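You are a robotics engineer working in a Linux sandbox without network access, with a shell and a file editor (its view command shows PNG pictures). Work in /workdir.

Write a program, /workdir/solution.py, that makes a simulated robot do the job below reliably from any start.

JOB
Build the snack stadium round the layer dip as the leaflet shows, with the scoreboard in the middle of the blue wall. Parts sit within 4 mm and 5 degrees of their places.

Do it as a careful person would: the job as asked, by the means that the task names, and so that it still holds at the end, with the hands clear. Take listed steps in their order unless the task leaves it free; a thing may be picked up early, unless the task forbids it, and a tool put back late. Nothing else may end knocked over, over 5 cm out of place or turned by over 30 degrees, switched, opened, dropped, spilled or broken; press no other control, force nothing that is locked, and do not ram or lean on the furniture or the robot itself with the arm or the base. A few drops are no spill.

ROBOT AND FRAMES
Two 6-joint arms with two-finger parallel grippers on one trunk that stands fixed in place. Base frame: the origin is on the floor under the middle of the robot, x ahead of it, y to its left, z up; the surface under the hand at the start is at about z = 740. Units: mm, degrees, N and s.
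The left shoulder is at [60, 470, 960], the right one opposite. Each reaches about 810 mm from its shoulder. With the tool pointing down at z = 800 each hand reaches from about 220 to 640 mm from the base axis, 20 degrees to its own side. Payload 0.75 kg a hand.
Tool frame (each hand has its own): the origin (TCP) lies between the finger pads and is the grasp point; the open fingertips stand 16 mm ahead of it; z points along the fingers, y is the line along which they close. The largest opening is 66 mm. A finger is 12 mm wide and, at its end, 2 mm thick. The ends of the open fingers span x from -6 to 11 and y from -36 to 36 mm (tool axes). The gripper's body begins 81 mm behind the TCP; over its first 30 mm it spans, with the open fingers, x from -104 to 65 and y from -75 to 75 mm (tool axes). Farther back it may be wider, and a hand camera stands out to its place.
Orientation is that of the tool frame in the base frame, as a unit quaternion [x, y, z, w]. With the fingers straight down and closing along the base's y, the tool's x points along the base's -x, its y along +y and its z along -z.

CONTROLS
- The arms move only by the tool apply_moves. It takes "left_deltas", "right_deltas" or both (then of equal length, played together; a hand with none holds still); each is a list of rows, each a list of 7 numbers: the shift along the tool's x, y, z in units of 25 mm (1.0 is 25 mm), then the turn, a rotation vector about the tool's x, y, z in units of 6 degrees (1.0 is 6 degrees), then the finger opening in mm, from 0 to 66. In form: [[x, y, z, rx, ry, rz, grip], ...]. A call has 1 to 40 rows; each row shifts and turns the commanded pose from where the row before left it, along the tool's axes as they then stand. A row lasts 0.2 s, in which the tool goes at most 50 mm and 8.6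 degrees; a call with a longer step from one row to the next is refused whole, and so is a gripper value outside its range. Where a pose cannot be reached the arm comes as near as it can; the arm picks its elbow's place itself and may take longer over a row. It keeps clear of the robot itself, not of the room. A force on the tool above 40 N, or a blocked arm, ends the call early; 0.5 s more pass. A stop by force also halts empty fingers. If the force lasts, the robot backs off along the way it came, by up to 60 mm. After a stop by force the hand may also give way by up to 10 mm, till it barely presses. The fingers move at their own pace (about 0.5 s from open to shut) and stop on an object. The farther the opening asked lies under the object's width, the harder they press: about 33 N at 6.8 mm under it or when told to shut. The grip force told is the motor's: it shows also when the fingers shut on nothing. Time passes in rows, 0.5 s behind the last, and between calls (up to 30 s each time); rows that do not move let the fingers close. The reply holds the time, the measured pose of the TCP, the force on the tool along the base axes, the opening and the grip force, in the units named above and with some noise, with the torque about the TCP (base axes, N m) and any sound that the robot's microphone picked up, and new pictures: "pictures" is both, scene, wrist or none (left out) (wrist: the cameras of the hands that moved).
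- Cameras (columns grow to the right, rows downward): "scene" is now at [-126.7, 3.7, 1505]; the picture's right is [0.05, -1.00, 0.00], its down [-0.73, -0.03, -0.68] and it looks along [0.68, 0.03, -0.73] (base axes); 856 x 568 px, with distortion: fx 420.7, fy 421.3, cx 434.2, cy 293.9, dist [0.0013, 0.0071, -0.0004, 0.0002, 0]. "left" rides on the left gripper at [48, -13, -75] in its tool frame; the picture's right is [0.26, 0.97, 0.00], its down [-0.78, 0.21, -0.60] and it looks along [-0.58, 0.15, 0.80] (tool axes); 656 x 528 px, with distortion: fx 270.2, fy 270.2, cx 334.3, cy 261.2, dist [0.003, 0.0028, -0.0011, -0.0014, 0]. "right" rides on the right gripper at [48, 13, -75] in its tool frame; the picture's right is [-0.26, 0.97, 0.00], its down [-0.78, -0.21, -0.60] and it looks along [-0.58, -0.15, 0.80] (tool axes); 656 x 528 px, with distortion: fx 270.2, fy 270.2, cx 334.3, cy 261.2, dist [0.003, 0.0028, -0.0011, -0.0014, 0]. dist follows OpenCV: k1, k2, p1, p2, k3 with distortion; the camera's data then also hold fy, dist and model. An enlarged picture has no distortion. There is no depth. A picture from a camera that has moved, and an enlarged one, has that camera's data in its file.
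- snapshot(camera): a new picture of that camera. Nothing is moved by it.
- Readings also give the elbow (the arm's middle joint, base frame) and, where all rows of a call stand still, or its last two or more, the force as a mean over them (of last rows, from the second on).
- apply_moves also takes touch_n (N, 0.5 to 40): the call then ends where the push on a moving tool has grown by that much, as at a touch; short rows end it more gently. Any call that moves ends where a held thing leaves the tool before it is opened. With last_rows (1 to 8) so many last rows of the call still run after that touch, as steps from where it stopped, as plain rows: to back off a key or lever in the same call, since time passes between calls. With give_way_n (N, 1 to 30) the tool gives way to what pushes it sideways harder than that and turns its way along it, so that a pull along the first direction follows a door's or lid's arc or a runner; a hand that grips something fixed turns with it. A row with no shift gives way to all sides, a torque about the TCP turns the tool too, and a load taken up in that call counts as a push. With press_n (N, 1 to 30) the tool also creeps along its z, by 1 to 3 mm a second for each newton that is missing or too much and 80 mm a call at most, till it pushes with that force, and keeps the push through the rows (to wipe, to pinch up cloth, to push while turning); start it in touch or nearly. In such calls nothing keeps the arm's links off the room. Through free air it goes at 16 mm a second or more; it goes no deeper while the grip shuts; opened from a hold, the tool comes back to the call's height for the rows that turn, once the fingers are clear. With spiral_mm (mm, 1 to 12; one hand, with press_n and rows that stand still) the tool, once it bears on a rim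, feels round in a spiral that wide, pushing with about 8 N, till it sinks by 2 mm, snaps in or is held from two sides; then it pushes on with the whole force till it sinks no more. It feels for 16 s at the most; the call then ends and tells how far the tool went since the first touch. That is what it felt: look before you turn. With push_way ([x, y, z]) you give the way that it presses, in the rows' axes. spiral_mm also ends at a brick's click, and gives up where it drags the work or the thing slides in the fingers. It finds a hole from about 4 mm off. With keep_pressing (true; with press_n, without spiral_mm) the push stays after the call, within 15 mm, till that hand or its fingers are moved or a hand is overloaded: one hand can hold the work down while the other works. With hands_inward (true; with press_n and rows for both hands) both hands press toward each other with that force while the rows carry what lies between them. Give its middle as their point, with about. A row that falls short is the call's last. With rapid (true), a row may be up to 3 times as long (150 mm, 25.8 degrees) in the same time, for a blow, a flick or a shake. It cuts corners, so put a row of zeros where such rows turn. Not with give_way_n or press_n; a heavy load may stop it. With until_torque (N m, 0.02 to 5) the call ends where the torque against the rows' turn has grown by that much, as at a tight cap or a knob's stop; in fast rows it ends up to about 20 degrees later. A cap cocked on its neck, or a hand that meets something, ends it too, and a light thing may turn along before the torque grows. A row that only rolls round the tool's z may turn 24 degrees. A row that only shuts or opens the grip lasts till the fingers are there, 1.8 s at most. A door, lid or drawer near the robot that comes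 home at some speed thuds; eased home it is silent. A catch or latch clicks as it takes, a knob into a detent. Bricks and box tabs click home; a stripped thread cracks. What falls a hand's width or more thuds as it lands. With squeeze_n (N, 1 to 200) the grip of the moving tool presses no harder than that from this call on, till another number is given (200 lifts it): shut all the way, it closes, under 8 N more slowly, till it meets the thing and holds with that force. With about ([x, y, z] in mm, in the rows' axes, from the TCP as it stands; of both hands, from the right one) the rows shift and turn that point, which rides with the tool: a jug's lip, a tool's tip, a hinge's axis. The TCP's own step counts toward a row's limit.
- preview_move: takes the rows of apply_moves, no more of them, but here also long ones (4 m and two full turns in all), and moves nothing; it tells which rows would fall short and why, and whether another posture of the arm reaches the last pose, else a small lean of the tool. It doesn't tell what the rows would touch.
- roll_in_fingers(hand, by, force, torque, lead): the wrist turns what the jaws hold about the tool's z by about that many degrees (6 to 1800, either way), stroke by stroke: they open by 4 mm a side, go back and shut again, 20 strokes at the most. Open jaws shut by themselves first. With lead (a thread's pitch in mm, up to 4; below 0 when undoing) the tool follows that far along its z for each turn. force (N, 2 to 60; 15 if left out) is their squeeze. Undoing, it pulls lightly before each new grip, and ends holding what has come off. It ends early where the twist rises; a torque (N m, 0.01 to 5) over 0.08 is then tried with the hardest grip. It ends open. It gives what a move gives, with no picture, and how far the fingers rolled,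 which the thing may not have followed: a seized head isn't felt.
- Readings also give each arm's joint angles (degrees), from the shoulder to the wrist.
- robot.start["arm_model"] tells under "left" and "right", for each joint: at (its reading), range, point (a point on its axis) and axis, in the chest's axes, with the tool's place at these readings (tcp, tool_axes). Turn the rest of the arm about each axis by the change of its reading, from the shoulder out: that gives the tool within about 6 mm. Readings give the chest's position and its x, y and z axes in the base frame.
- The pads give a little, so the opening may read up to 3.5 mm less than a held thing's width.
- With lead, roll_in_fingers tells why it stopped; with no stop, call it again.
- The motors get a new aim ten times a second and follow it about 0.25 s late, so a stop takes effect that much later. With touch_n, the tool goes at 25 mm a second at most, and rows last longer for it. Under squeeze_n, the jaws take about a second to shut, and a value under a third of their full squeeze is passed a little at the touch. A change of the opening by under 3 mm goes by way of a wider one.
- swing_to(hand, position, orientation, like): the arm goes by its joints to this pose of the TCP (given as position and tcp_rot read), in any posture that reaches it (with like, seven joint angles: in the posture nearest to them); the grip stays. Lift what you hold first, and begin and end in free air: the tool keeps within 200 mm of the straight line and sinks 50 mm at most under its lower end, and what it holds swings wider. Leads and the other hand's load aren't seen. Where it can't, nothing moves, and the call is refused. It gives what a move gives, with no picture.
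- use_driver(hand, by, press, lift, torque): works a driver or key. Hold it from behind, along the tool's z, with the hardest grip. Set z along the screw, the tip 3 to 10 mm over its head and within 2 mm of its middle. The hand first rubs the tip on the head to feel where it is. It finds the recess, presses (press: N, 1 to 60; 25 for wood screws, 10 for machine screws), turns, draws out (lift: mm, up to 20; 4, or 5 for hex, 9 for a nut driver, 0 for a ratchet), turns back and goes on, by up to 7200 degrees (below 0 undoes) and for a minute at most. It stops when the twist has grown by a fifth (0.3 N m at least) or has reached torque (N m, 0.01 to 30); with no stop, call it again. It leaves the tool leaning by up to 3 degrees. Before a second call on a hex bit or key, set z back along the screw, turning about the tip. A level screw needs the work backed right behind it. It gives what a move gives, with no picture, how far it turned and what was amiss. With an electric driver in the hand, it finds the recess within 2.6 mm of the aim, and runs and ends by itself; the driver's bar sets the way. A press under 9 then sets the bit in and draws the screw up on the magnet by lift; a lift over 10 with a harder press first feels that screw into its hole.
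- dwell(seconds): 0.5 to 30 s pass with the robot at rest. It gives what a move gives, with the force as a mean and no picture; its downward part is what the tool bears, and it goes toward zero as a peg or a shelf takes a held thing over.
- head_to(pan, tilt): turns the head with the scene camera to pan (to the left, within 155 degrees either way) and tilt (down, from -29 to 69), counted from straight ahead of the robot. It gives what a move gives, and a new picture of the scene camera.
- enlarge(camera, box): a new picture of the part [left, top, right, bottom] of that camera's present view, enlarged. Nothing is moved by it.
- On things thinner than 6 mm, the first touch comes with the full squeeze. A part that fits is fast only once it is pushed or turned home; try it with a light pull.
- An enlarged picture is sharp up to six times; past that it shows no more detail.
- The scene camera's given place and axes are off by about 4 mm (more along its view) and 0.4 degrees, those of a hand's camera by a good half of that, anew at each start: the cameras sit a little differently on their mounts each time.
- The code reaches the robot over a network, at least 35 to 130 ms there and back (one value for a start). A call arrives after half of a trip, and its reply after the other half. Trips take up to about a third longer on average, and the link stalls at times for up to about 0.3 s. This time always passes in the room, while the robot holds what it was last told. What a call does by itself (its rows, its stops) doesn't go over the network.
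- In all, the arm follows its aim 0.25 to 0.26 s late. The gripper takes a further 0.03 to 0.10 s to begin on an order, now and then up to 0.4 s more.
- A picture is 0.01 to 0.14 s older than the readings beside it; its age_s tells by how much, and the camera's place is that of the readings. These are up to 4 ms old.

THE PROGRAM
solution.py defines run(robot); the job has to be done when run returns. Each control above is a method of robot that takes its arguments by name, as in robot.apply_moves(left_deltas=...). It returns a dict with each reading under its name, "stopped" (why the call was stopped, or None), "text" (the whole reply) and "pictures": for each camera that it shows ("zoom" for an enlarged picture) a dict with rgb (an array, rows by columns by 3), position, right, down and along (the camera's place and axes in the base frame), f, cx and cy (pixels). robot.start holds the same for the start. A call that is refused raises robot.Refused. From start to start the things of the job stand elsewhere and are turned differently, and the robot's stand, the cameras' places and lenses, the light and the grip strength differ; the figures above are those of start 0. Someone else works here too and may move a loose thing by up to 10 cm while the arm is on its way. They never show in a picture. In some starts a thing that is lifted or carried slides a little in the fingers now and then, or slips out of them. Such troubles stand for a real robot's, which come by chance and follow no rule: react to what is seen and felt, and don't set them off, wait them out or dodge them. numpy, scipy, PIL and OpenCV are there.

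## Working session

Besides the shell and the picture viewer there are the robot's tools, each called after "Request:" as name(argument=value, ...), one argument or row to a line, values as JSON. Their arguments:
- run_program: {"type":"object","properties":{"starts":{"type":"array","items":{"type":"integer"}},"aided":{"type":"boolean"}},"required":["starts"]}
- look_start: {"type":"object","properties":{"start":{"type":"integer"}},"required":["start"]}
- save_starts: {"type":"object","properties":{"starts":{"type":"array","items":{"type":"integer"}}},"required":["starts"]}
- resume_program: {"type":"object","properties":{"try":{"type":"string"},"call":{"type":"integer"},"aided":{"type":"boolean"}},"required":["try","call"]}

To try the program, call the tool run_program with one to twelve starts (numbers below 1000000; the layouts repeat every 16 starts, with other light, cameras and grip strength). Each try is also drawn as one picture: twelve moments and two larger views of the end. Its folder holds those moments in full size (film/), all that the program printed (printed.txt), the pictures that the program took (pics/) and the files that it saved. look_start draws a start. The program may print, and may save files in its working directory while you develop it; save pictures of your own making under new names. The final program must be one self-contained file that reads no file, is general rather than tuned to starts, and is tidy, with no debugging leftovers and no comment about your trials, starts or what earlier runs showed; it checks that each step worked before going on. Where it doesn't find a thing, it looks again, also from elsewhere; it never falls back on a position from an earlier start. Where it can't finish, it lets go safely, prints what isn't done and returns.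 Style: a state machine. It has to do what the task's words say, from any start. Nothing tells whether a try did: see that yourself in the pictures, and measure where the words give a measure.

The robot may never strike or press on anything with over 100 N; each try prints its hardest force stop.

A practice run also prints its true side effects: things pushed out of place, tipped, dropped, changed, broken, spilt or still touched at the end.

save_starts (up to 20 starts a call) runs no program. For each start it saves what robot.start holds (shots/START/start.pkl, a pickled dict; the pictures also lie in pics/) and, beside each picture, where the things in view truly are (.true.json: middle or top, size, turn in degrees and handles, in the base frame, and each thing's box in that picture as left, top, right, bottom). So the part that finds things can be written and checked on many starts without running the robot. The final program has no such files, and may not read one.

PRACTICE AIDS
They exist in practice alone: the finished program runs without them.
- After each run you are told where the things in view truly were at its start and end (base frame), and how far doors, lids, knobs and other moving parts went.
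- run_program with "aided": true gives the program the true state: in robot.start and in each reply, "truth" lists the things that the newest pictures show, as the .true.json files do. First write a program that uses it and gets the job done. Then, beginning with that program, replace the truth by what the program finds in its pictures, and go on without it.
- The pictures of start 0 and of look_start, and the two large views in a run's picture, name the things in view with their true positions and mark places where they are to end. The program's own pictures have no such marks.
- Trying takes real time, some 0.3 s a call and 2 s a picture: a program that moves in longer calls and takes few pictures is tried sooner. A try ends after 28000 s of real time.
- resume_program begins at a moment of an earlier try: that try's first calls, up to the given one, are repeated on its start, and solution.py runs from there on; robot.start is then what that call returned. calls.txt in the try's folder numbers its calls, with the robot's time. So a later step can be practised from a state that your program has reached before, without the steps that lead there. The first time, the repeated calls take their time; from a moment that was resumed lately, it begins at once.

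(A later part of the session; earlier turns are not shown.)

```bash
cd /workdir; ls; ls src dev; wc -l src/*; cat src/p0* src/p1* src/p2*
```

```text
dev
lay.py
pics
runs
shots
solution.py
src
start0
v
dev:
D4.pkl
a1.py
a10.py
a11.py
a2.py
a3.py
a4.py
a5.py
a6.py
a7.py
a8.py
a9.py
b1.py
b10.py
b11.py
b12.py
b13.py
b14.py
b2.py
b3.py
b4.py
b5.py
b6.py
b7.py
b8.py
b9.py
c1.py
c2.py
cal7.pkl
dry.py
e1.py
e2.py
e3.py
e4.py
e5.py
e6.py
e7.py
e8.py
edges7.pkl
err7.pkl
explib.py
kin.py
lib.py
mk.sh
o1
o2
pano.py
places0.pkl
places8.pkl
places9.pkl
t0.py
t1.py
view.py
xlib.py

src:
p0_geometry.py
p1_shapes.py
p2_parts.py
p3_vision.py
p3b_search.py
p4_kinematics.py
p4b_gripper.py
p5_arm.py
p5b_kit.py
p6_world.py
   97 src/p0_geometry.py
  119 src/p1_shapes.py
  131 src/p2_parts.py
  287 src/p3_vision.py
   82 src/p3b_search.py
   95 src/p4_kinematics.py
   81 src/p4b_gripper.py
  208 src/p5_arm.py
  118 src/p5b_kit.py
  195 src/p6_world.py
 1413 total
"""Builds the snack stadium with two arms, guided by the head and hand cameras."""

import copy
import heapq
import itertools
from dataclasses import dataclass, field, replace
from enum import Enum, auto

import cv2
import numpy as np
from scipy.optimize import least_squares
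from scipy.spatial.transform import Rotation

# ---------------------------------------------------------------------------
# Poses: 4 x 4 matrices, millimetres
# ---------------------------------------------------------------------------

X, Y, Z = np.eye(3)
DEG = np.pi / 180


def unit(v):
    return v / np.maximum(np.linalg.norm(v, axis=-1, keepdims=True), 1e-12)


def rotation(vector):
    return cv2.Rodrigues(np.asarray(vector, float))[0]


def rotation_vector(matrix):
    skew = np.array([matrix[2, 1] - matrix[1, 2], matrix[0, 2] - matrix[2, 0], matrix[1, 0] - matrix[0, 1]]) / 2
    cosine = (np.trace(matrix[:3, :3]) - 1) / 2
    if cosine < -0.9:
        return Rotation.from_matrix(matrix[:3, :3]).as_rotvec()
    return unit(skew) * np.arctan2(np.linalg.norm(skew), cosine)


def pose(place=(0, 0, 0), turn=None):
    result = np.eye(4)
    result[:3, 3] = place
    if turn is not None:
        result[:3, :3] = turn
    return result


def upright(x=0.0, y=0.0, z=0.0, yaw=0.0):
    return pose((x, y, z), rotation(Z * yaw * DEG))


def inverse(t):
    return pose(-t[:3, :3].T @ t[:3, 3], t[:3, :3].T)


def carry(t, points):
    return np.asarray(points, float) @ t[:3, :3].T + t[:3, 3]


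def nudged(t, twist):
    """Shift a pose and turn it about its own origin, both in its parent's axes."""
    return pose(t[:3, 3] + twist[:3], rotation(twist[3:]) @ t[:3, :3])


def shifted(t, shift):
    """A pose moved by a shift, or an array of poses for an array of shifts."""
    result = np.broadcast_to(t, np.shape(shift)[:-1] + (4, 4)).copy()
    result[..., :3, 3] += shift
    return result


def twist_between(a, b):
    return np.r_[b[:3, 3] - a[:3, 3], rotation_vector(b[:3, :3] @ a[:3, :3].T)]


def gap_between(a, b):
    """Distance in mm and angle in degrees from one pose to another."""
    twist = twist_between(a, b)
    return np.linalg.norm(twist[:3]), np.linalg.norm(twist[3:]) / DEG


def yaw_of(t):
    return np.arctan2(t[1, 0], t[0, 0]) / DEG


def lean_of(t):
    return np.arccos(np.clip(t[2, 2], -1, 1)) / DEG


def wrapped(angle, period=360.0):
    return (angle + period / 2) % period - period / 2


def spread(shift=(0, 0, 0), turn=(0, 0, 0)):
    """Columns that span a pose's uncertainty, from deviations in mm and degrees."""
    sigma = np.r_[np.broadcast_to(shift, 3), np.broadcast_to(turn, 3) * DEG]
    return np.diag(sigma)[:, sigma > 0]


# ---------------------------------------------------------------------------
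# Shapes: boxes that hide and collide, and sample points on the edges to be seen
# ---------------------------------------------------------------------------

def box(x, y, z, at=(0, 0)):
    """A box from its half sizes in x and y and its range in z."""
    return np.array([[at[0] - x, at[1] - y, z[0]], [at[0] + x, at[1] + y, z[1]]], float)


def inside(boxes, points):
    if not len(boxes):
        return np.zeros(len(points), bool)
    points = points[:, None]
    return ((points > boxes[:, 0]) & (points < boxes[:, 1])).all(2).any(1)


def without(block, hole):
    """The boxes that remain of a box when another is cut out of it."""
    if (hole[1] <= block[0]).any() or (hole[0] >= block[1]).any():
        return [block]
    pieces, rest = [], block.copy()
    for axis in (2, 1, 0):
        for side in (0, 1):
            if rest[0, axis] < hole[side, axis] < rest[1, axis]:
                piece = rest.copy()
                piece[1 - side, axis] = rest[side, axis] = hole[side, axis]
                pieces.append(piece)
    return pieces


class Shape:
    """Each edge sample has a point, a direction, the normals of its two faces and a radius.

    A badge is a point with a colour that tells the shape from others like it."""

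    def __init__(self, colour, blocks=(), holes=(), radius=0.0, corner=0.0, step=2.5, keep=None):
        self.step = step
        self.colour = colour
        self.badge = None
        boxes = list(blocks)
        for hole in holes:
            boxes = [piece for block in boxes for piece in without(block, hole)]
        self.boxes = self.solid = np.array(boxes).reshape(-1, 2, 3)
        self.point, self.along, self.first, self.second = np.zeros((4, 0, 3))
        self.radius, self.kind, self.paint = np.zeros(0), np.zeros(0, int), np.zeros(0, int)
        for block in [*blocks, *holes]:
            for axis in range(3):
                self._add_box_edges(block, axis, radius, corner, keep)

    def _add_box_edges(self, block, axis, radius, corner, keep):
        one, two = [a for a in range(3) if a != axis]
        radius, trim = (corner, radius) if axis == 2 else (radius, corner)
        for i, j in itertools.product((0, 1), repeat=2):
            ends = block.copy()
            ends[:, one], ends[:, two] = block[i, one], block[j, two]
            ends[:, axis] += (trim, -trim)
            points = self._points_between(*ends)
            signs = list(itertools.product((-1, 1), repeat=2))
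            normals = [(s * np.eye(3)[one], t * np.eye(3)[two]) for s, t in signs]
            filled = np.array([inside(self.boxes, points - 0.05 * (a + b)) for a, b in normals])
            for full, (a, b) in zip(filled, normals):
                chosen = full & (filled.sum(0) == 1)
                if keep is not None:
                    chosen &= keep(points, axis)
                self._append(points[chosen], np.eye(3)[axis], a, b, radius, CORNER, self.colour)

    def _points_between(self, a, b):
        count = max(1, round(np.linalg.norm(b - a) / self.step) - 1)
        return a + (b - a) * np.linspace(0, 1, count + 2)[1:-1, None]

    def _append(self, points, along, first, second, radius, kind, colour):
        ones = np.ones(len(points), int)
        self.point = np.vstack([self.point, points - radius * (first + second)])
        self.along = np.vstack([self.along, np.outer(ones, along)])
        self.first = np.vstack([self.first, np.outer(ones, first)])
        self.second = np.vstack([self.second, np.outer(ones, second)])
        self.radius = np.r_[self.radius, ones * radius]
        self.kind = np.r_[self.kind, ones * kind]
        self.paint = np.r_[self.paint, ones * list(COLOURS).index(colour)]

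    def add_edge(self, a, b, first, second, radius=0.0, kind=None, colour=None):
        a, b = np.array(a, float), np.array(b, float)
        self._append(self._points_between(a, b), unit(b - a), first, second, radius,
                     CORNER if kind is None else kind, colour or self.colour)

    def add_rod(self, a, b, radius, colour=None):
        for start, end in ((a, b), (b, a)):
            self.add_edge(start, end, np.zeros(3), np.zeros(3), radius, ROD, colour)
        ends = np.array([a, b], float)
        margin = radius * (1 - np.abs(unit(ends[1] - ends[0])))
        self.boxes = np.vstack([self.boxes, [[ends.min(0) - 0.7 * margin, ends.max(0) + 0.7 * margin]]])
        self.solid = np.vstack([self.solid, [[ends.min(0) - margin, ends.max(0) + margin]]])

    def add_ring(self, z, radius, at=(0, 0), face=1, inward=False):
        """The rim of a round end that faces up or down, or of a round hole."""
        for angle in np.arange(12) * np.pi / 6:
            out = np.array([np.cos(angle), np.sin(angle), 0])
            self._append((out * radius + (*at, z))[None], np.cross(Z, out), face * Z,
                         -out if inward else out, 0.0, BRINK if inward else CORNER, self.colour)

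    def add_outline(self, corners, normal, colour=None, kind=None):
        """The border of a flat patch whose corners run anticlockwise round its normal."""
        corners = np.array(corners, float)
        for a, b in zip(corners, np.roll(corners, -1, 0)):
            self.add_edge(a, b, normal, unit(np.cross(b - a, normal)),
                          kind=PATCH if kind is None else kind, colour=colour)

    @property
    def bounds(self):
        return np.array([self.solid[:, 0].min(0), self.solid[:, 1].max(0)])

    @property
    def corners(self):
        return np.array(list(itertools.product(*self.bounds.T)))


# Kinds of edges: between two faces, the same where only one face shows, along a round bar, round a flat patch, round a hollow.
CORNER, HORIZON, ROD, PATCH, BRINK = range(5)

# Colours after white balance: log(red / green), log(blue / green), their tolerances,
# and the range of brightness against the table's white.
COLOURS = {
    "bamboo": (0.24, -0.50, 0.10, 0.16, 0.25, 1.6),
    "walnut": (0.31, -0.36, 0.10, 0.14, 0.10, 1.2),
    "teak": (0.33, -0.42, 0.10, 0.14, 0.15, 1.4),
    "red": (1.05, -0.14, 0.35, 0.20, 0.10, 1.3),
    "blue": (-0.35, 0.60, 0.22, 0.26, 0.08, 1.3),
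    "white": (0.0, 0.0, 0.08, 0.10, 0.40, 3.0),
    "black": (0.0, 0.0, 0.14, 0.16, 0.0, 0.42),
    "yellow": (0.24, -1.35, 0.14, 0.40, 0.25, 1.8),
    "orange": (0.70, -0.80, 0.22, 0.40, 0.20, 1.6),
    "green": (-0.20, -0.65, 0.12, 0.35, 0.20, 1.8),
    "cream": (0.0, 0.0, 0.14, 0.22, 0.40, 3.0),
}

BASE_TOP = 21.0
FLOOR = 9.0
POST_AT = (163.0, 120.0)
GOAL_AT = 90.0
SIDE_TRAY_AT = 84.0
END_TRAY_AT = 127.0


def base_shape():
    hollows = [(76, 46, 0, 0)]
    for s in (-1, 1):
        hollows += [(96, 24, 0, s * SIDE_TRAY_AT), (24, 51, s * END_TRAY_AT, 0),
                    (6.6, 6.6, s * GOAL_AT, 0)]
        hollows += [(13.6, 13.6, s * POST_AT[0], t * POST_AT[1]) for t in (-1, 1)]
    shape = Shape("bamboo", [box(185, 142, (0, BASE_TOP))],
                  [box(x, y, (FLOOR, 30), at) for x, y, *at in hollows],
                  step=4.0, keep=lambda points, axis: (np.abs(points[:, :2]) > (184, 141)).any(1)
                  & (points[:, 2] > 1))
    for x, y, u, v in hollows:
        shape.step = 2.0 if x < 20 else 4.0
        shape.add_outline([(u - x, v - y, BASE_TOP), (u - x, v + y, BASE_TOP),
                           (u + x, v + y, BASE_TOP), (u + x, v - y, BASE_TOP)], Z, kind=BRINK)
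    return shape


def dish_shape():
    shape = Shape("green", [box(70.4, 40.5, (2, 33.7))], keep=lambda points, axis: False)
    for s in (-1, 1):
        near, far = sorted((s * 54.3, s * 70.1))
        shape.add_outline([(near, -39, 33.8), (far, -39, 33.8), (far, 39, 33.8), (near, 39, 33.8)], Z, "red")
        shape.add_edge((-52, s * 40.5, 33.7), (52, s * 40.5, 33.7), Z, s * Y, kind=HORIZON)
        for height, way, colour in ((24.6, -1, "green"), (15.9, 1, "cream")):
            shape.add_edge((-66, s * 40.5, height), (66, s * 40.5, height), s * Y, way * Z, kind=PATCH, colour=colour)
            shape.add_edge((s * 70.4, -36, height), (s * 70.4, 36, height), s * X, way * Z, kind=PATCH, colour=colour)
    shape.step = 6.0
    for x in np.arange(-3, 4) * 17.0:
        shape.add_rod((x, -37, 33.8), (x, 37, 33.8), 1.05, colour="cream")
    shape.solid = np.array([box(75, 45, (0, 42)), box(2.5, 20, (42, 60), (72.5, 0)), box(2.5, 20, (42, 60), (-72.5, 0))])
    return shape


def tray_shape(colour, half, filling=None):
    shape = Shape(colour, [box(half, 23, (0, 40.4))], radius=1.0, corner=4.0)
    shape.badge = filling and ((0, 0, 41), filling)
    for axis, s in itertools.product((X, Y), (-1, 1)):
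        inner, along = np.array([half - 1.6, 21.4, 0]), X + Y - axis
        middle, run = s * axis * inner + 40.4 * Z, along * (inner - 3)
        shape.add_edge(middle - run, middle + run, Z, -s * axis, kind=HORIZON)
    return shape


def goal_shape():
    shape = Shape("yellow", [box(6, 6, (0, 28))], step=1.5)
    shape.add_rod((0, 0, 28), (0, 0, 72), 4.0)
    shape.add_rod((0, -26, 75), (0, 26, 75), 3.0)
    for s in (-1, 1):
        shape.add_rod((0, s * 28.2, 77), (0, s * 28.2, 122), 3.0)
        shape.add_ring(122, 3.0, at=(0, s * 28.2))
    return shape


def post_shape():
    corners = list(itertools.product((-8.45, 8.45), repeat=2))
    shape = Shape("walnut", [box(13, 13, (0, 12)), box(7, 7, (12, 79))] + [box(4.55, 4.55, (12, 81), at) for at in corners],
                  step=1.5, keep=lambda points, axis: (axis == 2) | (points[:, 2] < 80))
    for x, y in corners:
        for axis, s in itertools.product((X, Y), (-1, 1)):
            middle, run = (x, y, 84) + s * 3.3 * axis, 3.3 * (X + Y - axis)
            shape.add_edge(middle - run, middle + run, Z, s * axis, kind=HORIZON)
    shape.add_ring(79, 2.9, inward=True)
    shape.solid = np.array([box(13, 13, (0, 84))])
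    return shape


def wall_shape(colour, half):
    return Shape(colour, [box(half, 3, (0, 64.5))])


def board_shape():
    return Shape("black", [box(42, 9, (0, 51))], [box(50, 4, (-1, 14))], step=1.5)


def pennant_shape():
    shape = Shape("walnut", step=1.5)
    shape.add_rod((0, 0, 0), (0, 0, 95), 2.5)
    shape.add_ring(95, 2.5)
    shape.add_ring(0, 2.5, face=-1)
    for z, way in ((68.0, -1), (93.0, 1)):
        root, tip = np.array([3, 0, z]), np.array([45.5, 0, 80.5 + way * 0.5])
        for s in (-1, 1):
            shape.add_edge(root + s * Y, tip + s * Y, s * Y, way * unit(np.cross(tip - root, Y)), kind=HORIZON, colour="orange")
    shape.solid = np.array([box(2.5, 2.5, (0, 95))]
                           + [box(7, 1, (68 + 4 * k, 93 - 4 * k), (9.5 + 14 * k, 0)) for k in range(3)])
    shape.badge = ((16, 0, 80.5), "orange")
    return shape



def holder_shape():
    shape = Shape("teak", [box(135, 16, (0, 24))], step=4.0)
    shape.solid = np.array([box(135, 4.5, (0, 24), (0, s * 11.5)) for s in (-1, 1)])
    return shape


def leaflet_shape():
    shape = Shape("white", step=8.0)
    top, normal = np.array([0, 162, 255]), unit(np.array([0, -255, 162]))
    shape.add_outline([(-212, 0, 2), (212, 0, 2), top + (212, 0, 2), top + (-212, 0, 2)], normal)
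    for x in (-203, -101.5, 0, 101.5, 203):
        shape.add_rod((x, 0, 2) + 0.04 * top, (x, 0, 2) + 0.88 * top, 0.0, "cream")
    shape.boxes = np.array([box(212, 1, (0, 1))])
    shape.solid = np.array([box(214, 110 - 13.5 * k, (0, 43 * k + 43), (0, 110 + 13.5 * k)) for k in range(6)])
    return shape
```

```bash
cd /workdir; cat src/p3_* src/p3b*
```

```text
# ---------------------------------------------------------------------------
# Vision: fit the poses of known shapes, and of cameras, to the edges in pictures
# ---------------------------------------------------------------------------

class Frame:
    """A pose in its parent, free to move within the spread of its prior."""

    def __init__(self, prior, freedom=None, parent=None):
        self.prior, self.parent = prior, parent
        self.freedom = np.zeros((6, 0)) if freedom is None else freedom
        self.value = np.zeros(self.freedom.shape[1])
        self.covariance = self.freedom @ self.freedom.T

    @property
    def local(self):
        return nudged(self.prior, self.freedom @ self.value)

    @property
    def world(self):
        return self.local if self.parent is None else self.parent.world @ self.local

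    @property
    def chain(self):
        return [self] + ([] if self.parent is None else self.parent.chain)


class Picture:
    def __init__(self, data, white=None):
        self.rgb = np.asarray(data["rgb"])
        self.focal = np.array([data["f"], data.get("fy") or data["f"]], float)
        self.centre = np.array([data["cx"], data["cy"]], float) - PIXEL_CENTRE
        self.lens = np.zeros(5) if data.get("dist") is None else np.asarray(data["dist"], float)
        axes = np.column_stack([data["right"], data["down"], data["along"]])
        self.told = pose(data["position"], Rotation.from_matrix(axes).as_matrix())
        self.size = np.array(self.rgb.shape[1::-1])
        self.white = white_of(self.rgb) if white is None else white
        self.image = self.rgb.astype(np.float32) * (170 / self.white).astype(np.float32)
        self.clear_to = np.full(self.rgb.shape[:2], np.inf, np.float32)
        self.camera, self.arm = Frame(self.told), None

    def project(self, points):
        """Pixels of points that are given in the camera's frame."""
        flat = np.clip(points[..., :2] / np.maximum(points[..., 2:], 1.0), -3, 3)
        k1, k2, p1, p2, k3 = self.lens
        x, y = flat[..., 0], flat[..., 1]
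        r = np.minimum(x * x + y * y, 4.0)
        gain = 1 + r * (k1 + r * (k2 + r * k3))
        bent = np.stack([x * gain + 2 * p1 * x * y + p2 * (r + 2 * x * x),
                         y * gain + 2 * p2 * x * y + p1 * (r + 2 * y * y)], -1)
        return bent * self.focal + self.centre

    def pixels(self, points):
        return self.project(carry(inverse(self.camera.world), points))

    def on_plane(self, pixels, height):
        """Where the rays through pixels meet a level plane."""
        pixels = np.asarray(pixels, float)
        rays = np.concatenate([(pixels - self.centre) / self.focal, np.ones_like(pixels[..., :1])], -1)
        rays[..., :2] -= (self.project(rays * 100) - pixels) / self.focal
        eye = self.camera.world
        rays = rays @ eye[:3, :3].T
        return eye[:3, 3] + rays * (height - eye[2, 3]) / np.minimum(rays[..., 2:], -1e-3)

    def hide(self, pieces, margin):
        """Note how far the view is clear in front of convex pieces, each given by its corners."""
        depth = np.full_like(self.clear_to, np.inf)
        pieces = [carry(inverse(self.camera.world), corners) for corners in pieces]
        for points in sorted(pieces, key=lambda points: -points[:, 2].min()):
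            front, back = points[points[:, 2] >= 4, None], points[points[:, 2] < 4]
            if len(front):
                cuts = front + (back - front) * (4 - front[..., 2:]) / (back - front)[..., 2:]
                points = np.vstack([front[:, 0], cuts.reshape(-1, 3)])
                pixels = np.clip(points[:, :2] / points[:, 2:] * self.focal + self.centre, -3e4, 3e4)
                cv2.fillConvexPoly(depth, cv2.convexHull(np.rint(pixels).astype(np.int32)), points[:, 2].min())
        size = 2 * int(margin) + 1
        self.clear_to = np.minimum(self.clear_to, cv2.erode(depth, np.ones((size, size), np.uint8)))

    def shows(self, pixels, depth, margin=3):
        within = ((pixels >= margin) & (pixels < self.size - 1 - margin)).all(-1)
        index = np.clip(np.rint(pixels).astype(int), 0, self.size - 1)
        return within & (self.clear_to[index[..., 1], index[..., 0]] > depth)

    def sample(self, pixels):
        pixels = pixels.astype(np.float32)
        return cv2.remap(self.image, pixels[..., 0], pixels[..., 1], cv2.INTER_LINEAR,
                         borderMode=cv2.BORDER_REPLICATE)


PIXEL_CENTRE = 0.5
PALETTE = np.array(list(COLOURS.values()))


def white_of(rgb):
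    """The colour of the table and the tiles: the commonest light grey of a picture."""
    pixels = rgb[::4, ::4].reshape(-1, 3).astype(float) + 1
    pixels = pixels[pixels.sum(1) > 0.6 * np.percentile(pixels.sum(1), 90)]
    tint = np.log(pixels[:, ::2] / pixels[:, 1:2])
    centre = np.array([0.04, -0.08])
    for reach in (0.25, 0.12, 0.06):
        near = np.linalg.norm(tint - centre, axis=1) < reach
        if near.sum() < 50:
            break
        centre = np.median(tint[near], 0)
    return np.exp([centre[0], 0, centre[1]]) * np.median(pixels[near if near.any() else ~near, 1])


def likeness(colours, paint):
    """How much balanced colours look like paints (rows of the palette), from 0 to 1."""
    logs = np.log(colours + 8.0)
    red = (logs[..., 0] - logs[..., 1] - paint[..., 0]) / paint[..., 2]
    blue = (logs[..., 2] - logs[..., 1] - paint[..., 1]) / paint[..., 3]
    light = colours.max(-1) / 170
    beyond = np.maximum(paint[..., 4] / np.maximum(light, 1e-3), light / paint[..., 5])
    beyond = np.maximum(beyond - 1, 0) / 0.2
    return np.exp(-0.5 * ((red ** 2 + blue ** 2) / 2 + beyond ** 2))


def blocked(eye, points, solids):
    """Whether the line from the eye to each point passes through one of (boxes, pose)."""
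    result = np.zeros(len(points), bool)
    for boxes, place in solids:
        into = inverse(place)
        origin = carry(into, eye)
        rays = carry(into, points) - origin
        rays = np.where(np.abs(rays) < 1e-9, 1e-9, rays)
        outer = np.array([[boxes[:, 0].min(0), boxes[:, 1].max(0)]])
        near = np.flatnonzero(~result & pierced(origin, rays, outer))
        if len(near):
            result[near] = pierced(origin, rays[near], boxes)
    return result


def pierced(origin, rays, boxes):
    low = (boxes[:, 0] + 0.15 - origin) / rays[:, None]
    high = (boxes[:, 1] - 0.15 - origin) / rays[:, None]
    enter, leave = np.minimum(low, high).max(2), np.maximum(low, high).min(2)
    end = 1 - 1.0 / np.linalg.norm(rays, axis=1)[:, None]
    return ((enter < leave) & (leave > 0) & (enter < end)).any(1)


class Sight:
    """One shape, at the pose of a frame, as one picture should show it."""

    def __init__(self, picture, shape, frame, weight=1.0, most=260):
        self.picture, self.shape, self.frame = picture, shape, frame
        self.weight, self.most = weight, most
        self.count = 0
        self.agreement = 0.0

    def lay_out(self, solids):
        """Pick the samples that are in view, with their pixels and outward normals."""
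        shape, picture, place = self.shape, self.picture, self.frame.world
        camera = picture.camera.world
        towards = unit(carry(inverse(place), camera[:3, 3]) - shape.point)
        facing = np.array([(shape.first * towards).sum(1), (shape.second * towards).sum(1)])
        corner = shape.kind <= HORIZON
        crease = corner & (facing > 0.06).all(0)
        seen = np.where(corner, (facing > 0.06).any(0), (shape.kind == ROD) | (facing[0] > 0.1))
        seen &= ~(crease & ((shape.radius > 1.6) | (shape.kind == HORIZON)))
        out = unit(np.cross(shape.along, towards))
        lead = np.where((corner & ~crease)[:, None], shape.first + shape.second, shape.second)
        out *= np.where((out * lead).sum(1) < 0, -1, 1)[:, None]
        bulge = np.where(crease[:, None], (shape.first + shape.second) * 0.7071, out)
        points = carry(place, shape.point + bulge * shape.radius[:, None])
        local = carry(inverse(camera), points)
        pixels = picture.project(local)
        seen &= (local[:, 2] > 25) & picture.shows(pixels, local[:, 2]) & (np.abs((shape.along * towards).sum(1)) < 0.985)
        index = np.flatnonzero(seen)
        index = index[~blocked(camera[:3, 3], points[index], solids + [(shape.boxes, place)])]
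        if len(index) > self.most:
            index = index[np.linspace(0, len(index) - 1, self.most).astype(int)]
        self.index, self.count = index, len(index)
        self.points, self.pixels, self.crease = points[index], pixels[index], crease[index]
        self.depth = local[index, 2:]
        steps = [(picture.project(local[index] + 0.1 * camera[axis, :3]) - self.pixels) / 0.1
                 for axis in range(3)]
        motion = np.stack(steps, -1)
        tangent = np.einsum("nij,nj->ni", motion, shape.along[index] @ place[:3, :3].T)
        self.reach = np.clip(np.linalg.norm(tangent, axis=1) * 1.2, 1.0, 4.0)
        self.tangent = unit(tangent)
        normal = self.tangent[:, ::-1] * (1, -1)
        outward = np.einsum("nij,nj->ni", motion, out[index] @ place[:3, :3].T)
        self.normal = normal * np.where((normal * outward).sum(1) < 0, -1, 1)[:, None]
        self.gradient = np.einsum("ni,nij->nj", self.normal, motion)

    def jacobian(self, frames):
        """How the samples move along their normals with the free values of the frames."""
        blocks = []
        for frame in frames:
            sign = (frame in self.frame.chain) - (frame in self.picture.camera.chain)
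            axes = np.eye(3) if frame.parent is None else frame.parent.world[:3, :3]
            moment = np.cross(self.points - frame.world[:3, 3], self.gradient)
            blocks.append(sign * np.hstack([self.gradient @ axes, moment @ axes]) @ frame.freedom)
        return np.hstack(blocks) if blocks else np.zeros((self.count, 0))

    def find_edges(self, width, most=4):
        """The likeliest edges along each sample's normal: their offsets and merits."""
        picture = self.picture
        steps = np.arange(-width - 4, width + 5)
        line = self.pixels[:, None] + steps[:, None] * self.normal[:, None]
        aside = (self.tangent * self.reach[:, None])[:, None]
        profile = sum(picture.sample(line + k * aside) for k in np.linspace(-1, 1, 5)) / 5
        slope = np.linalg.norm(profile[:, 2:] - profile[:, :-2], axis=2)
        before, here, after = slope[:, 2:-4], slope[:, 3:-3], slope[:, 4:-2]
        peak = (here > before) & (here >= after)
        offset = steps[4:-4] + 0.5 * (before - after) / np.minimum(before + after - 2 * here, -1e-6)
        inner, outer = profile[:, 2:-6], profile[:, 6:-2]
        contrast = here / (np.maximum(inner.max(2), outer.max(2)) + 40)
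        merit = peak * contrast ** 2 / (contrast ** 2 + 0.05 ** 2) * picture.shows(line[:, 4:-4], self.depth, 1)
        paint = PALETTE[self.shape.paint[self.index]][:, None]
        within, beyond = likeness(inner, paint), likeness(outer, paint)
        brink = (self.shape.kind[self.index] == BRINK)[:, None]
        darker = outer.sum(2) < inner.sum(2)
        merit *= within * np.where(self.crease[:, None], 0.7 * beyond,
                                   np.where(brink, darker, 1 - 0.4 * beyond))
        best = np.argsort(-merit * (1 - 0.2 * np.abs(steps[4:-4]) / width), axis=1)[:, :most]
        return np.take_along_axis(offset, best, 1), np.take_along_axis(merit, best, 1)


def fit(sights, solids=(), search=True, rounds=3):
    """Move the free frames until the sights agree with their pictures.

    Solids are (shape, frame) pairs that may hide an edge."""
    frames = [f for s in sights for f in s.frame.chain + s.picture.camera.chain if len(f.value)]
    frames = list(dict.fromkeys(frames))
    ends = np.cumsum([len(f.value) for f in frames])
    for turn in range(rounds):
        wide = search and turn == 0
        for sight in sights:
            sight.lay_out([(s.boxes, f.world) for s, f in solids if f is not sight.frame])
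        live = [s for s in sights if s.count]
        if not live or not frames:
            break
        jacobian = np.vstack([s.jacobian(frames) for s in live])
        width = np.percentile(np.linalg.norm(jacobian, axis=1), 80) * 3 if wide else 4
        width = int(np.clip(width, 4, 70))
        found = [s.find_edges(width, 6 if width > 12 else 3) for s in live]
        offsets, merits = (np.vstack(part) for part in zip(*found))
        weights = np.concatenate([np.full(s.count, s.weight) for s in live])
        value = np.concatenate([f.value for f in frames])
        offsets = offsets + (jacobian @ value)[:, None]
        if width > 5:
            value = best_guess(jacobian, offsets, merits * weights[:, None], width)
        value, covariance, support = polish(jacobian, offsets, merits, weights, value)
        for frame, end in zip(frames, ends):
            own = slice(end - len(frame.value), end)
            frame.value = value[own]
            frame.covariance = frame.freedom @ covariance[own, own] @ frame.freedom.T
        for sight, share in zip(live, np.split(support, np.cumsum([s.count for s in live])[:-1])):
            sight.support, sight.agreement = share, share.mean()


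def best_guess(jacobian, offsets, merits, width, count=160):
    """Let guesses from all over the prior slide onto edges, and return the best."""
    every = max(1, len(jacobian) // 220)
    jacobian, offsets, merits = (a[::every].astype(np.float32) for a in (jacobian, offsets, merits))
    size = jacobian.shape[1]
    guesses = np.random.default_rng(0).normal(size=(count, size)).astype(np.float32) * 1.2
    guesses[:count // 4] *= 0.4
    guesses[0] = 0
    outer = (jacobian[:, :, None] * jacobian[:, None]).reshape(len(jacobian), -1)
    for stage, sigma in enumerate(np.geomspace(max(width / 6, 2.0), 1.2, 9).tolist()):
        miss = offsets - (guesses @ jacobian.T)[..., None]
        share = merits * np.exp(-0.5 * (miss / sigma) ** 2)
        score = share.max(2).sum(1) - 0.5 * (guesses ** 2).sum(1)
        if stage in (4, 6):
            kept = np.argsort(-score)[:len(guesses) // 2]
            guesses, miss, share, score = guesses[kept], miss[kept], share[kept], score[kept]
        share /= (share.sum(2, keepdims=True) + 0.15) * sigma ** 2 * 4
        normal = (share.sum(2) @ outer).reshape(-1, size, size) + np.eye(size, dtype=np.float32)
        pull = (share * miss).sum(2) @ jacobian - guesses
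        guesses = guesses + np.linalg.solve(normal, pull[..., None])[..., 0]
    return guesses[np.argmax(score)].astype(float)


def polish(jacobian, offsets, merits, weights, value):
    """Robust least squares on the nearest edges: values, their covariance, each sample's support."""
    for sigma in (1.8, 1.4, 1.1, 0.9, 0.8, 0.7):
        miss = offsets - (jacobian @ value)[:, None]
        share = merits * np.exp(-0.5 * (miss / sigma) ** 2)
        share *= weights[:, None] / (share.sum(1, keepdims=True) + 0.15)
        normal = (jacobian.T * share.sum(1)) @ jacobian + np.eye(len(value))
        value = value + np.linalg.solve(normal, (share * miss).sum(1) @ jacobian - value)
    support = (np.minimum(merits * 4, 1) * np.exp(-0.5 * (miss / 1.2) ** 2)).max(1)
    return value, np.linalg.inv(normal), support


# ---------------------------------------------------------------------------
# Search: find a shape anywhere on the table
# ---------------------------------------------------------------------------

TABLE = 740.0
TABLE_AREA = np.array([[230.0, -700.0], [850.0, 740.0]])


class Finder:
    """Maps of a picture's edges, by their direction and the colour on their inner side."""

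    CELL, WAYS, ZONE, STRIDE = 3, 16, 210.0, 5.0

    def __init__(self, picture):
        self.picture = picture
        image = cv2.GaussianBlur(picture.image, (0, 0), 0.7)
        dx, dy = (cv2.Sobel(image, cv2.CV_32F, *order, scale=0.25) for order in ((1, 0), (0, 1)))
        xx, yy, xy = (cv2.transform(a, np.ones((1, 3))) for a in (dx * dx, dy * dy, dx * dy))
        contrast = np.sqrt(xx + yy) / (image.max(2) + 40)
        rows, columns = np.nonzero((contrast > 0.05) & (contrast > 0.6 * cv2.dilate(contrast, np.ones((3, 3)))))
        angle = 0.5 * np.arctan2(2 * xy, xx - yy)[rows, columns]
        self.angle = np.r_[angle, angle + np.pi]
        self.strength = np.tile(1 / (1 + (0.05 / contrast[rows, columns]) ** 2), 2)
        self.pixels = np.tile(np.column_stack([columns, rows]), (2, 1))
        step = np.rint(2.2 * np.column_stack([np.cos(self.angle), np.sin(self.angle)])).astype(int)
        self.inner, self.outer = (picture.image[tuple(np.clip(self.pixels + s * step, 0, picture.size - 1).T[::-1])]
                                  for s in (-1, 1))
        self.size = picture.size // self.CELL + 1
        self.maps = np.zeros((len(PALETTE), self.WAYS, *self.size[::-1]), np.uint8)

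    def prepare(self, paint):
        if self.maps[paint].any():
            return
        merit = self.strength * likeness(self.inner, PALETTE[paint]) * (1 - 0.4 * likeness(self.outer, PALETTE[paint]))
        order = np.argsort(merit)[-np.count_nonzero(merit > 0.05) - 1:]
        columns, rows = (self.pixels[order] // self.CELL).T
        for lead in (0.25, 0.75):
            layer = np.zeros_like(self.maps[paint])
            way = np.floor(self.angle[order] * self.WAYS / (2 * np.pi) + lead).astype(int) % self.WAYS
            layer[way, rows, columns] = 255 * merit[order]
            self.maps[paint] = np.maximum(self.maps[paint], layer)
        for layer in self.maps[paint]:
            layer[:] = np.maximum(layer, 0.85 * cv2.dilate(layer, np.ones((3, 3))))

    def guesses(self, shape, rest, period, most, area=TABLE_AREA):
        """The likeliest poses of a shape that rests in one way, best first, each with a score."""
        for paint in set(shape.paint):
            self.prepare(paint)
        size = np.ptp(carry(rest, shape.corners)[:, :2], axis=0).max()
        yaws = np.linspace(0, period, int(period / np.clip(700 / size, 2.5, 15)), endpoint=False)
        steps = np.arange(-self.ZONE / 2, self.ZONE / 2, self.STRIDE)
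        shifts = np.array([(x, y, 0) for x in steps for y in steps], np.float32)
        into, found = inverse(self.picture.camera.world), []
        for x, y in itertools.product(*(np.arange(low + self.ZONE / 2, high + self.ZONE / 2, self.ZONE) for low, high in area.T)):
            for yaw in yaws:
                place = upright(x, y, TABLE, yaw) @ rest
                sight = Sight(self.picture, shape, Frame(place), most=50)
                sight.lay_out([])
                if sight.count < 15:
                    continue
                points = carry(into, sight.points).astype(np.float32).T[..., None] \
                    + (into[:3, :3] @ shifts.T).astype(np.float32)[:, None]
                columns, rows = (np.clip((points[k] / points[2] * float(self.picture.focal[k]) + float(self.picture.centre[k]))
                                         / self.CELL, 0, self.size[k] - 1).astype(np.int32) for k in (0, 1))
                ways = np.rint(np.arctan2(*sight.normal.T[::-1]) * self.WAYS / (2 * np.pi)).astype(int) % self.WAYS
                layers = (shape.paint[sight.index] * self.WAYS + ways) * self.size[1]
                scores = self.maps.ravel()[(layers[:, None] + rows) * self.size[0] + columns].mean(0) / 255
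                if scores.max() < 0.06:
                    break
                grid = scores.reshape(len(steps), -1)
                for k in np.flatnonzero((grid == cv2.dilate(grid, np.ones((7, 7)))) & (grid > 0.15)):
                    found.append((scores[k], shifted(place, shifts[k]), yaw))
        kept = []
        for score, place, yaw in sorted(found, key=lambda entry: -entry[0]):
            if len(kept) == most:
                break
            if not any(np.linalg.norm(place[:2, 3] - other[:2, 3]) < 14 and abs(wrapped(yaw - turn, period)) < 25
                       for _, other, turn in kept):
                kept.append((score, place, yaw))
        return [entry[:2] for entry in kept]
```

```bash
cd /workdir; cat src/p4_* src/p4b* 
```

```text
# ---------------------------------------------------------------------------
# The arms' kinematics
# ---------------------------------------------------------------------------

TOOL_AXES = np.array([[0.0, 0, 1], [0, 1, 0], [-1, 0, 0]])
JOINTS = [0, 1, 3, 4, 5, 6]


def turn_about(axis, angle):
    """Rotations about x, y or z for an angle or an array of angles."""
    one, two = (axis + 1) % 3, (axis + 2) % 3
    result = np.zeros(np.shape(angle) + (3, 3))
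    result[..., axis, axis] = 1
    result[..., one, one] = result[..., two, two] = np.cos(angle)
    result[..., two, one] = np.sin(angle)
    result[..., one, two] = -np.sin(angle)
    return result


class Linkage:
    """Waist, shoulder, elbow, forearm roll, wrist pitch and twist, in radians."""

    def __init__(self, start, hand):
        model = start["arm_model"][hand]
        chest = pose(start["chest position"], np.array(start["chest axes"]).T)
        points = carry(chest, model["point"])
        self.shoulder, elbow, wrist = points[1], points[3], points[5]
        self.home = chest @ pose(model["tcp"], Rotation.from_matrix(np.array(model["tool_axes"]).T).as_matrix())
        self.upper = np.linalg.norm(elbow - self.shoulder)
        self.fore = np.linalg.norm(wrist - elbow)
        self.hand = np.linalg.norm(self.home[:3, 3] - wrist)
        side = np.sign(model["axis"][0][2])
        self.sign = np.array([side, 1, 1, side, 1, side])
        self.kink = np.arcsin((elbow - self.shoulder)[2] / self.upper) + model["at"][1] * DEG
        self.limits = np.sort(np.array(model["range"])[JOINTS] * self.sign[:, None]) * DEG

    def angles(self, reading):
        return np.array(reading)[JOINTS] * self.sign * DEG

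    def links(self, q):
        """The tool's pose, and a point on each joint's axis with that axis."""
        waist = turn_about(2, q[0])
        upper = waist @ turn_about(1, q[1] - self.kink)
        fore = waist @ turn_about(1, q[1] + q[2] - np.pi / 2)
        rolled = fore @ turn_about(0, q[3])
        pitched = rolled @ turn_about(1, q[4])
        elbow = self.shoulder + self.upper * upper[:, 0]
        wrist = elbow + self.fore * fore[:, 0]
        tool = pose(wrist + self.hand * pitched[:, 0], pitched @ turn_about(0, q[5]) @ TOOL_AXES)
        points = np.array([self.shoulder, self.shoulder, elbow, wrist, wrist, wrist])
        return tool, points, np.array([Z, waist[:, 1], waist[:, 1], fore[:, 0], rolled[:, 1], pitched[:, 0]])

    def forward(self, q):
        return self.links(q)[0]

    def jacobian(self, q, at=None):
        tool, points, axes = self.links(q)
        return np.vstack([np.cross(axes, (tool[:3, 3] if at is None else at) - points).T, axes.T])

    def solve(self, tool):
        """Joint angles for a pose or an array of poses; NaN where the arm is too short."""
        reach = tool[..., :3, 3] - self.hand * tool[..., :3, 2] - self.shoulder
        out, up = np.hypot(reach[..., 0], reach[..., 1]), reach[..., 2]
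        span = np.hypot(out, up)
        cosine = (self.upper ** 2 + span ** 2 - self.fore ** 2) / (2 * self.upper * span)
        rise = np.arctan2(up, out) + np.arccos(np.where(np.abs(cosine) < 1, cosine, np.nan))
        dip = np.arctan2(self.upper * np.sin(rise) - up, out - self.upper * np.cos(rise))
        waist = np.arctan2(reach[..., 1], reach[..., 0])
        fore = turn_about(2, waist) @ turn_about(1, dip)
        rest = np.swapaxes(fore, -1, -2) @ tool[..., :3, :3] @ TOOL_AXES.T
        return np.stack([waist, self.kink - rise, dip + np.pi / 2 - self.kink + rise,
                         np.arctan2(rest[..., 1, 0], -rest[..., 2, 0]),
                         np.arccos(np.clip(rest[..., 0, 0], -1, 1)),
                         np.arctan2(rest[..., 0, 1], rest[..., 0, 2])], -1)

    def read(self, reply, hand):
        """The joint angles that best agree with all of a reply's rounded readings."""
        told = self.angles(reply[hand + "_joint angles"])
        tool = pose(reply[hand + "_position"], Rotation.from_quat(reply[hand + "_tcp_rot"]).as_matrix())
        weight = np.r_[np.full(3, 1 / 0.1), np.full(3, 1 / (0.05 * DEG))]
        rows = np.vstack([self.jacobian(told) * weight[:, None], np.eye(6) / (0.04 * DEG)])
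        miss = np.r_[twist_between(self.forward(told), tool) * weight, np.zeros(6)]
        return told + np.linalg.lstsq(rows, miss, rcond=None)[0]


def tool_turn(heading, tilt=0.0):
    """Fingers down, closing across the heading, and swung towards the heading by the tilt."""
    return turn_about(2, np.multiply(heading, DEG)) @ turn_about(1, np.multiply(tilt, -DEG)) @ np.diag([-1.0, 1, -1])


def row_between(a, b, grip):
    step = inverse(a) @ b
    return [*(step[:3, 3] / 25).tolist(), *(rotation_vector(step) / DEG / 6).tolist(), float(grip)]


# ---------------------------------------------------------------------------
# The gripper's outline, in the tool's frame, and gaps between boxes
# ---------------------------------------------------------------------------

WIDEST = 66.0
FAR = 25.0

# Sections through a finger: z, its range in x, and its range in y outside the pad.
FINGER = np.array([[-80, -23, 21, 4, 40], [-65, -24, 23, 4, 33], [-57, -27, 29, 3.5, 30], [-50, -25, 28, 3, 28],
                   [-40, -20, 21, 2.5, 24], [-10, -11, 13.5, 0.5, 12], [16.5, -3, 7, 0, 2.5]])
FINGER_CUTS = [-80, -57, -40, -28, -18, -10, -3, 4, 11, 16.5]


def corners_of(block):
    return np.array(list(itertools.product(*np.transpose(block))), float)


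def finger_pieces(width):
    """Convex pieces of both fingers, each as the eight corners of a warped box."""
    return [np.array([(x, side * (width / 2 + y), z) for z, *spans in pair for x in spans[:2] for y in spans[2:]])
            for side in (-1, 1) for pair in zip(FINGER, FINGER[1:])]


def finger_boxes(width):
    back, front, inner, outer = (np.interp(FINGER_CUTS, FINGER[:, 0], column) for column in FINGER.T[1:])
    boxes = np.stack([np.column_stack([pick(x[:-1], x[1:]), pick(y[:-1], y[1:]) + width / 2, z]) for pick, x, y, z in
                      ((np.minimum, back, inner, FINGER_CUTS[:-1]), (np.maximum, front, outer, FINGER_CUTS[1:]))], 1)
    return np.vstack([boxes, np.sort(boxes * (1, -1, 1), 1)])


def body_boxes(side=None):
    """The rail, the neck, the bulky mount and the hand camera, of one hand or of either."""
    camera = (-26, 26) if side is None else sorted((-side, -side * 26))
    return np.array([[(-37, -77, -103), (29, 77, -74)], [(-38, -28, -215), (24, 28, -103)],
                     [(-113, -25, -143), (-38, 25, -95)], [(29, camera[0], -94), (63, camera[1], -71)]], float)


def hand_boxes(width, side=None):
    return np.vstack([finger_boxes(width), body_boxes(side)])


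def lowest(boxes, places):
    """The height of the lowest corner of some boxes, for each of their poses."""
    up = places[..., 2, :3]
    return places[..., 2, 3] + (up @ boxes.mean(1).T - np.abs(up) @ np.ptp(boxes, axis=1).T / 2).min(-1)


class Solids:
    """Things to keep clear of, given as pairs of boxes and their pose."""

    def __init__(self, items):
        self.items = list(items)
        self.half = np.vstack([np.ptp(boxes, axis=1) / 2 for boxes, _ in self.items])
        self.axes = np.vstack([np.tile(place[:3, :3], (len(boxes), 1, 1)) for boxes, place in self.items])
        middle = np.vstack([carry(place, boxes.mean(1)) for boxes, place in self.items])
        self.middle = np.einsum("ki,kij->kj", middle, self.axes)
        self.into = self.axes.transpose(1, 0, 2).reshape(3, -1)

    def gap(self, boxes, places):
        """The least gap to some boxes for each of their poses, up to FAR; negative where they overlap."""
        places = np.reshape(places, (-1, 4, 4))
        half = np.ptp(boxes, axis=1) / 2
        middles = boxes.mean(1) @ places[:, :3, :3].transpose(0, 2, 1) + places[:, None, :3, 3]
        offsets = (middles @ self.into).reshape(*middles.shape[:2], -1, 3) - self.middle
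        outside = np.maximum(np.abs(offsets) - self.half, 0)
        reach = (np.linalg.norm(half, axis=1)[:, None] + FAR) ** 2
        which, mine, theirs = np.nonzero(np.einsum("mnkj,mnkj->mnk", outside, outside) < reach)
        t, a, b = offsets[which, mine, theirs], self.half[theirs], half[mine]
        turn = self.axes[theirs].transpose(0, 2, 1) @ places[which, :3, :3]
        size, one, two = np.abs(turn), [1, 2, 0], [2, 0, 1]
        their_faces = np.abs(t) - a - np.einsum("nij,nj->ni", size, b)
        my_faces = np.abs(np.einsum("ni,nij->nj", t, turn)) - b - np.einsum("ni,nij->nj", a, size)
        edges = (np.abs(t[:, two, None] * turn[:, one] - t[:, one, None] * turn[:, two])
                 - a[:, one, None] * size[:, two] - a[:, two, None] * size[:, one]
                 - b[:, None, one] * size[:, :, two] - b[:, None, two] * size[:, :, one])
        edges = np.where(size < 0.999, edges / np.sqrt(np.maximum(1 - size ** 2, 1e-6)), -np.inf)
        result = np.full(len(places), FAR)
        np.minimum.at(result, which, np.hstack([their_faces, my_faces, edges.reshape(-1, 9)]).max(1))
        return result
```

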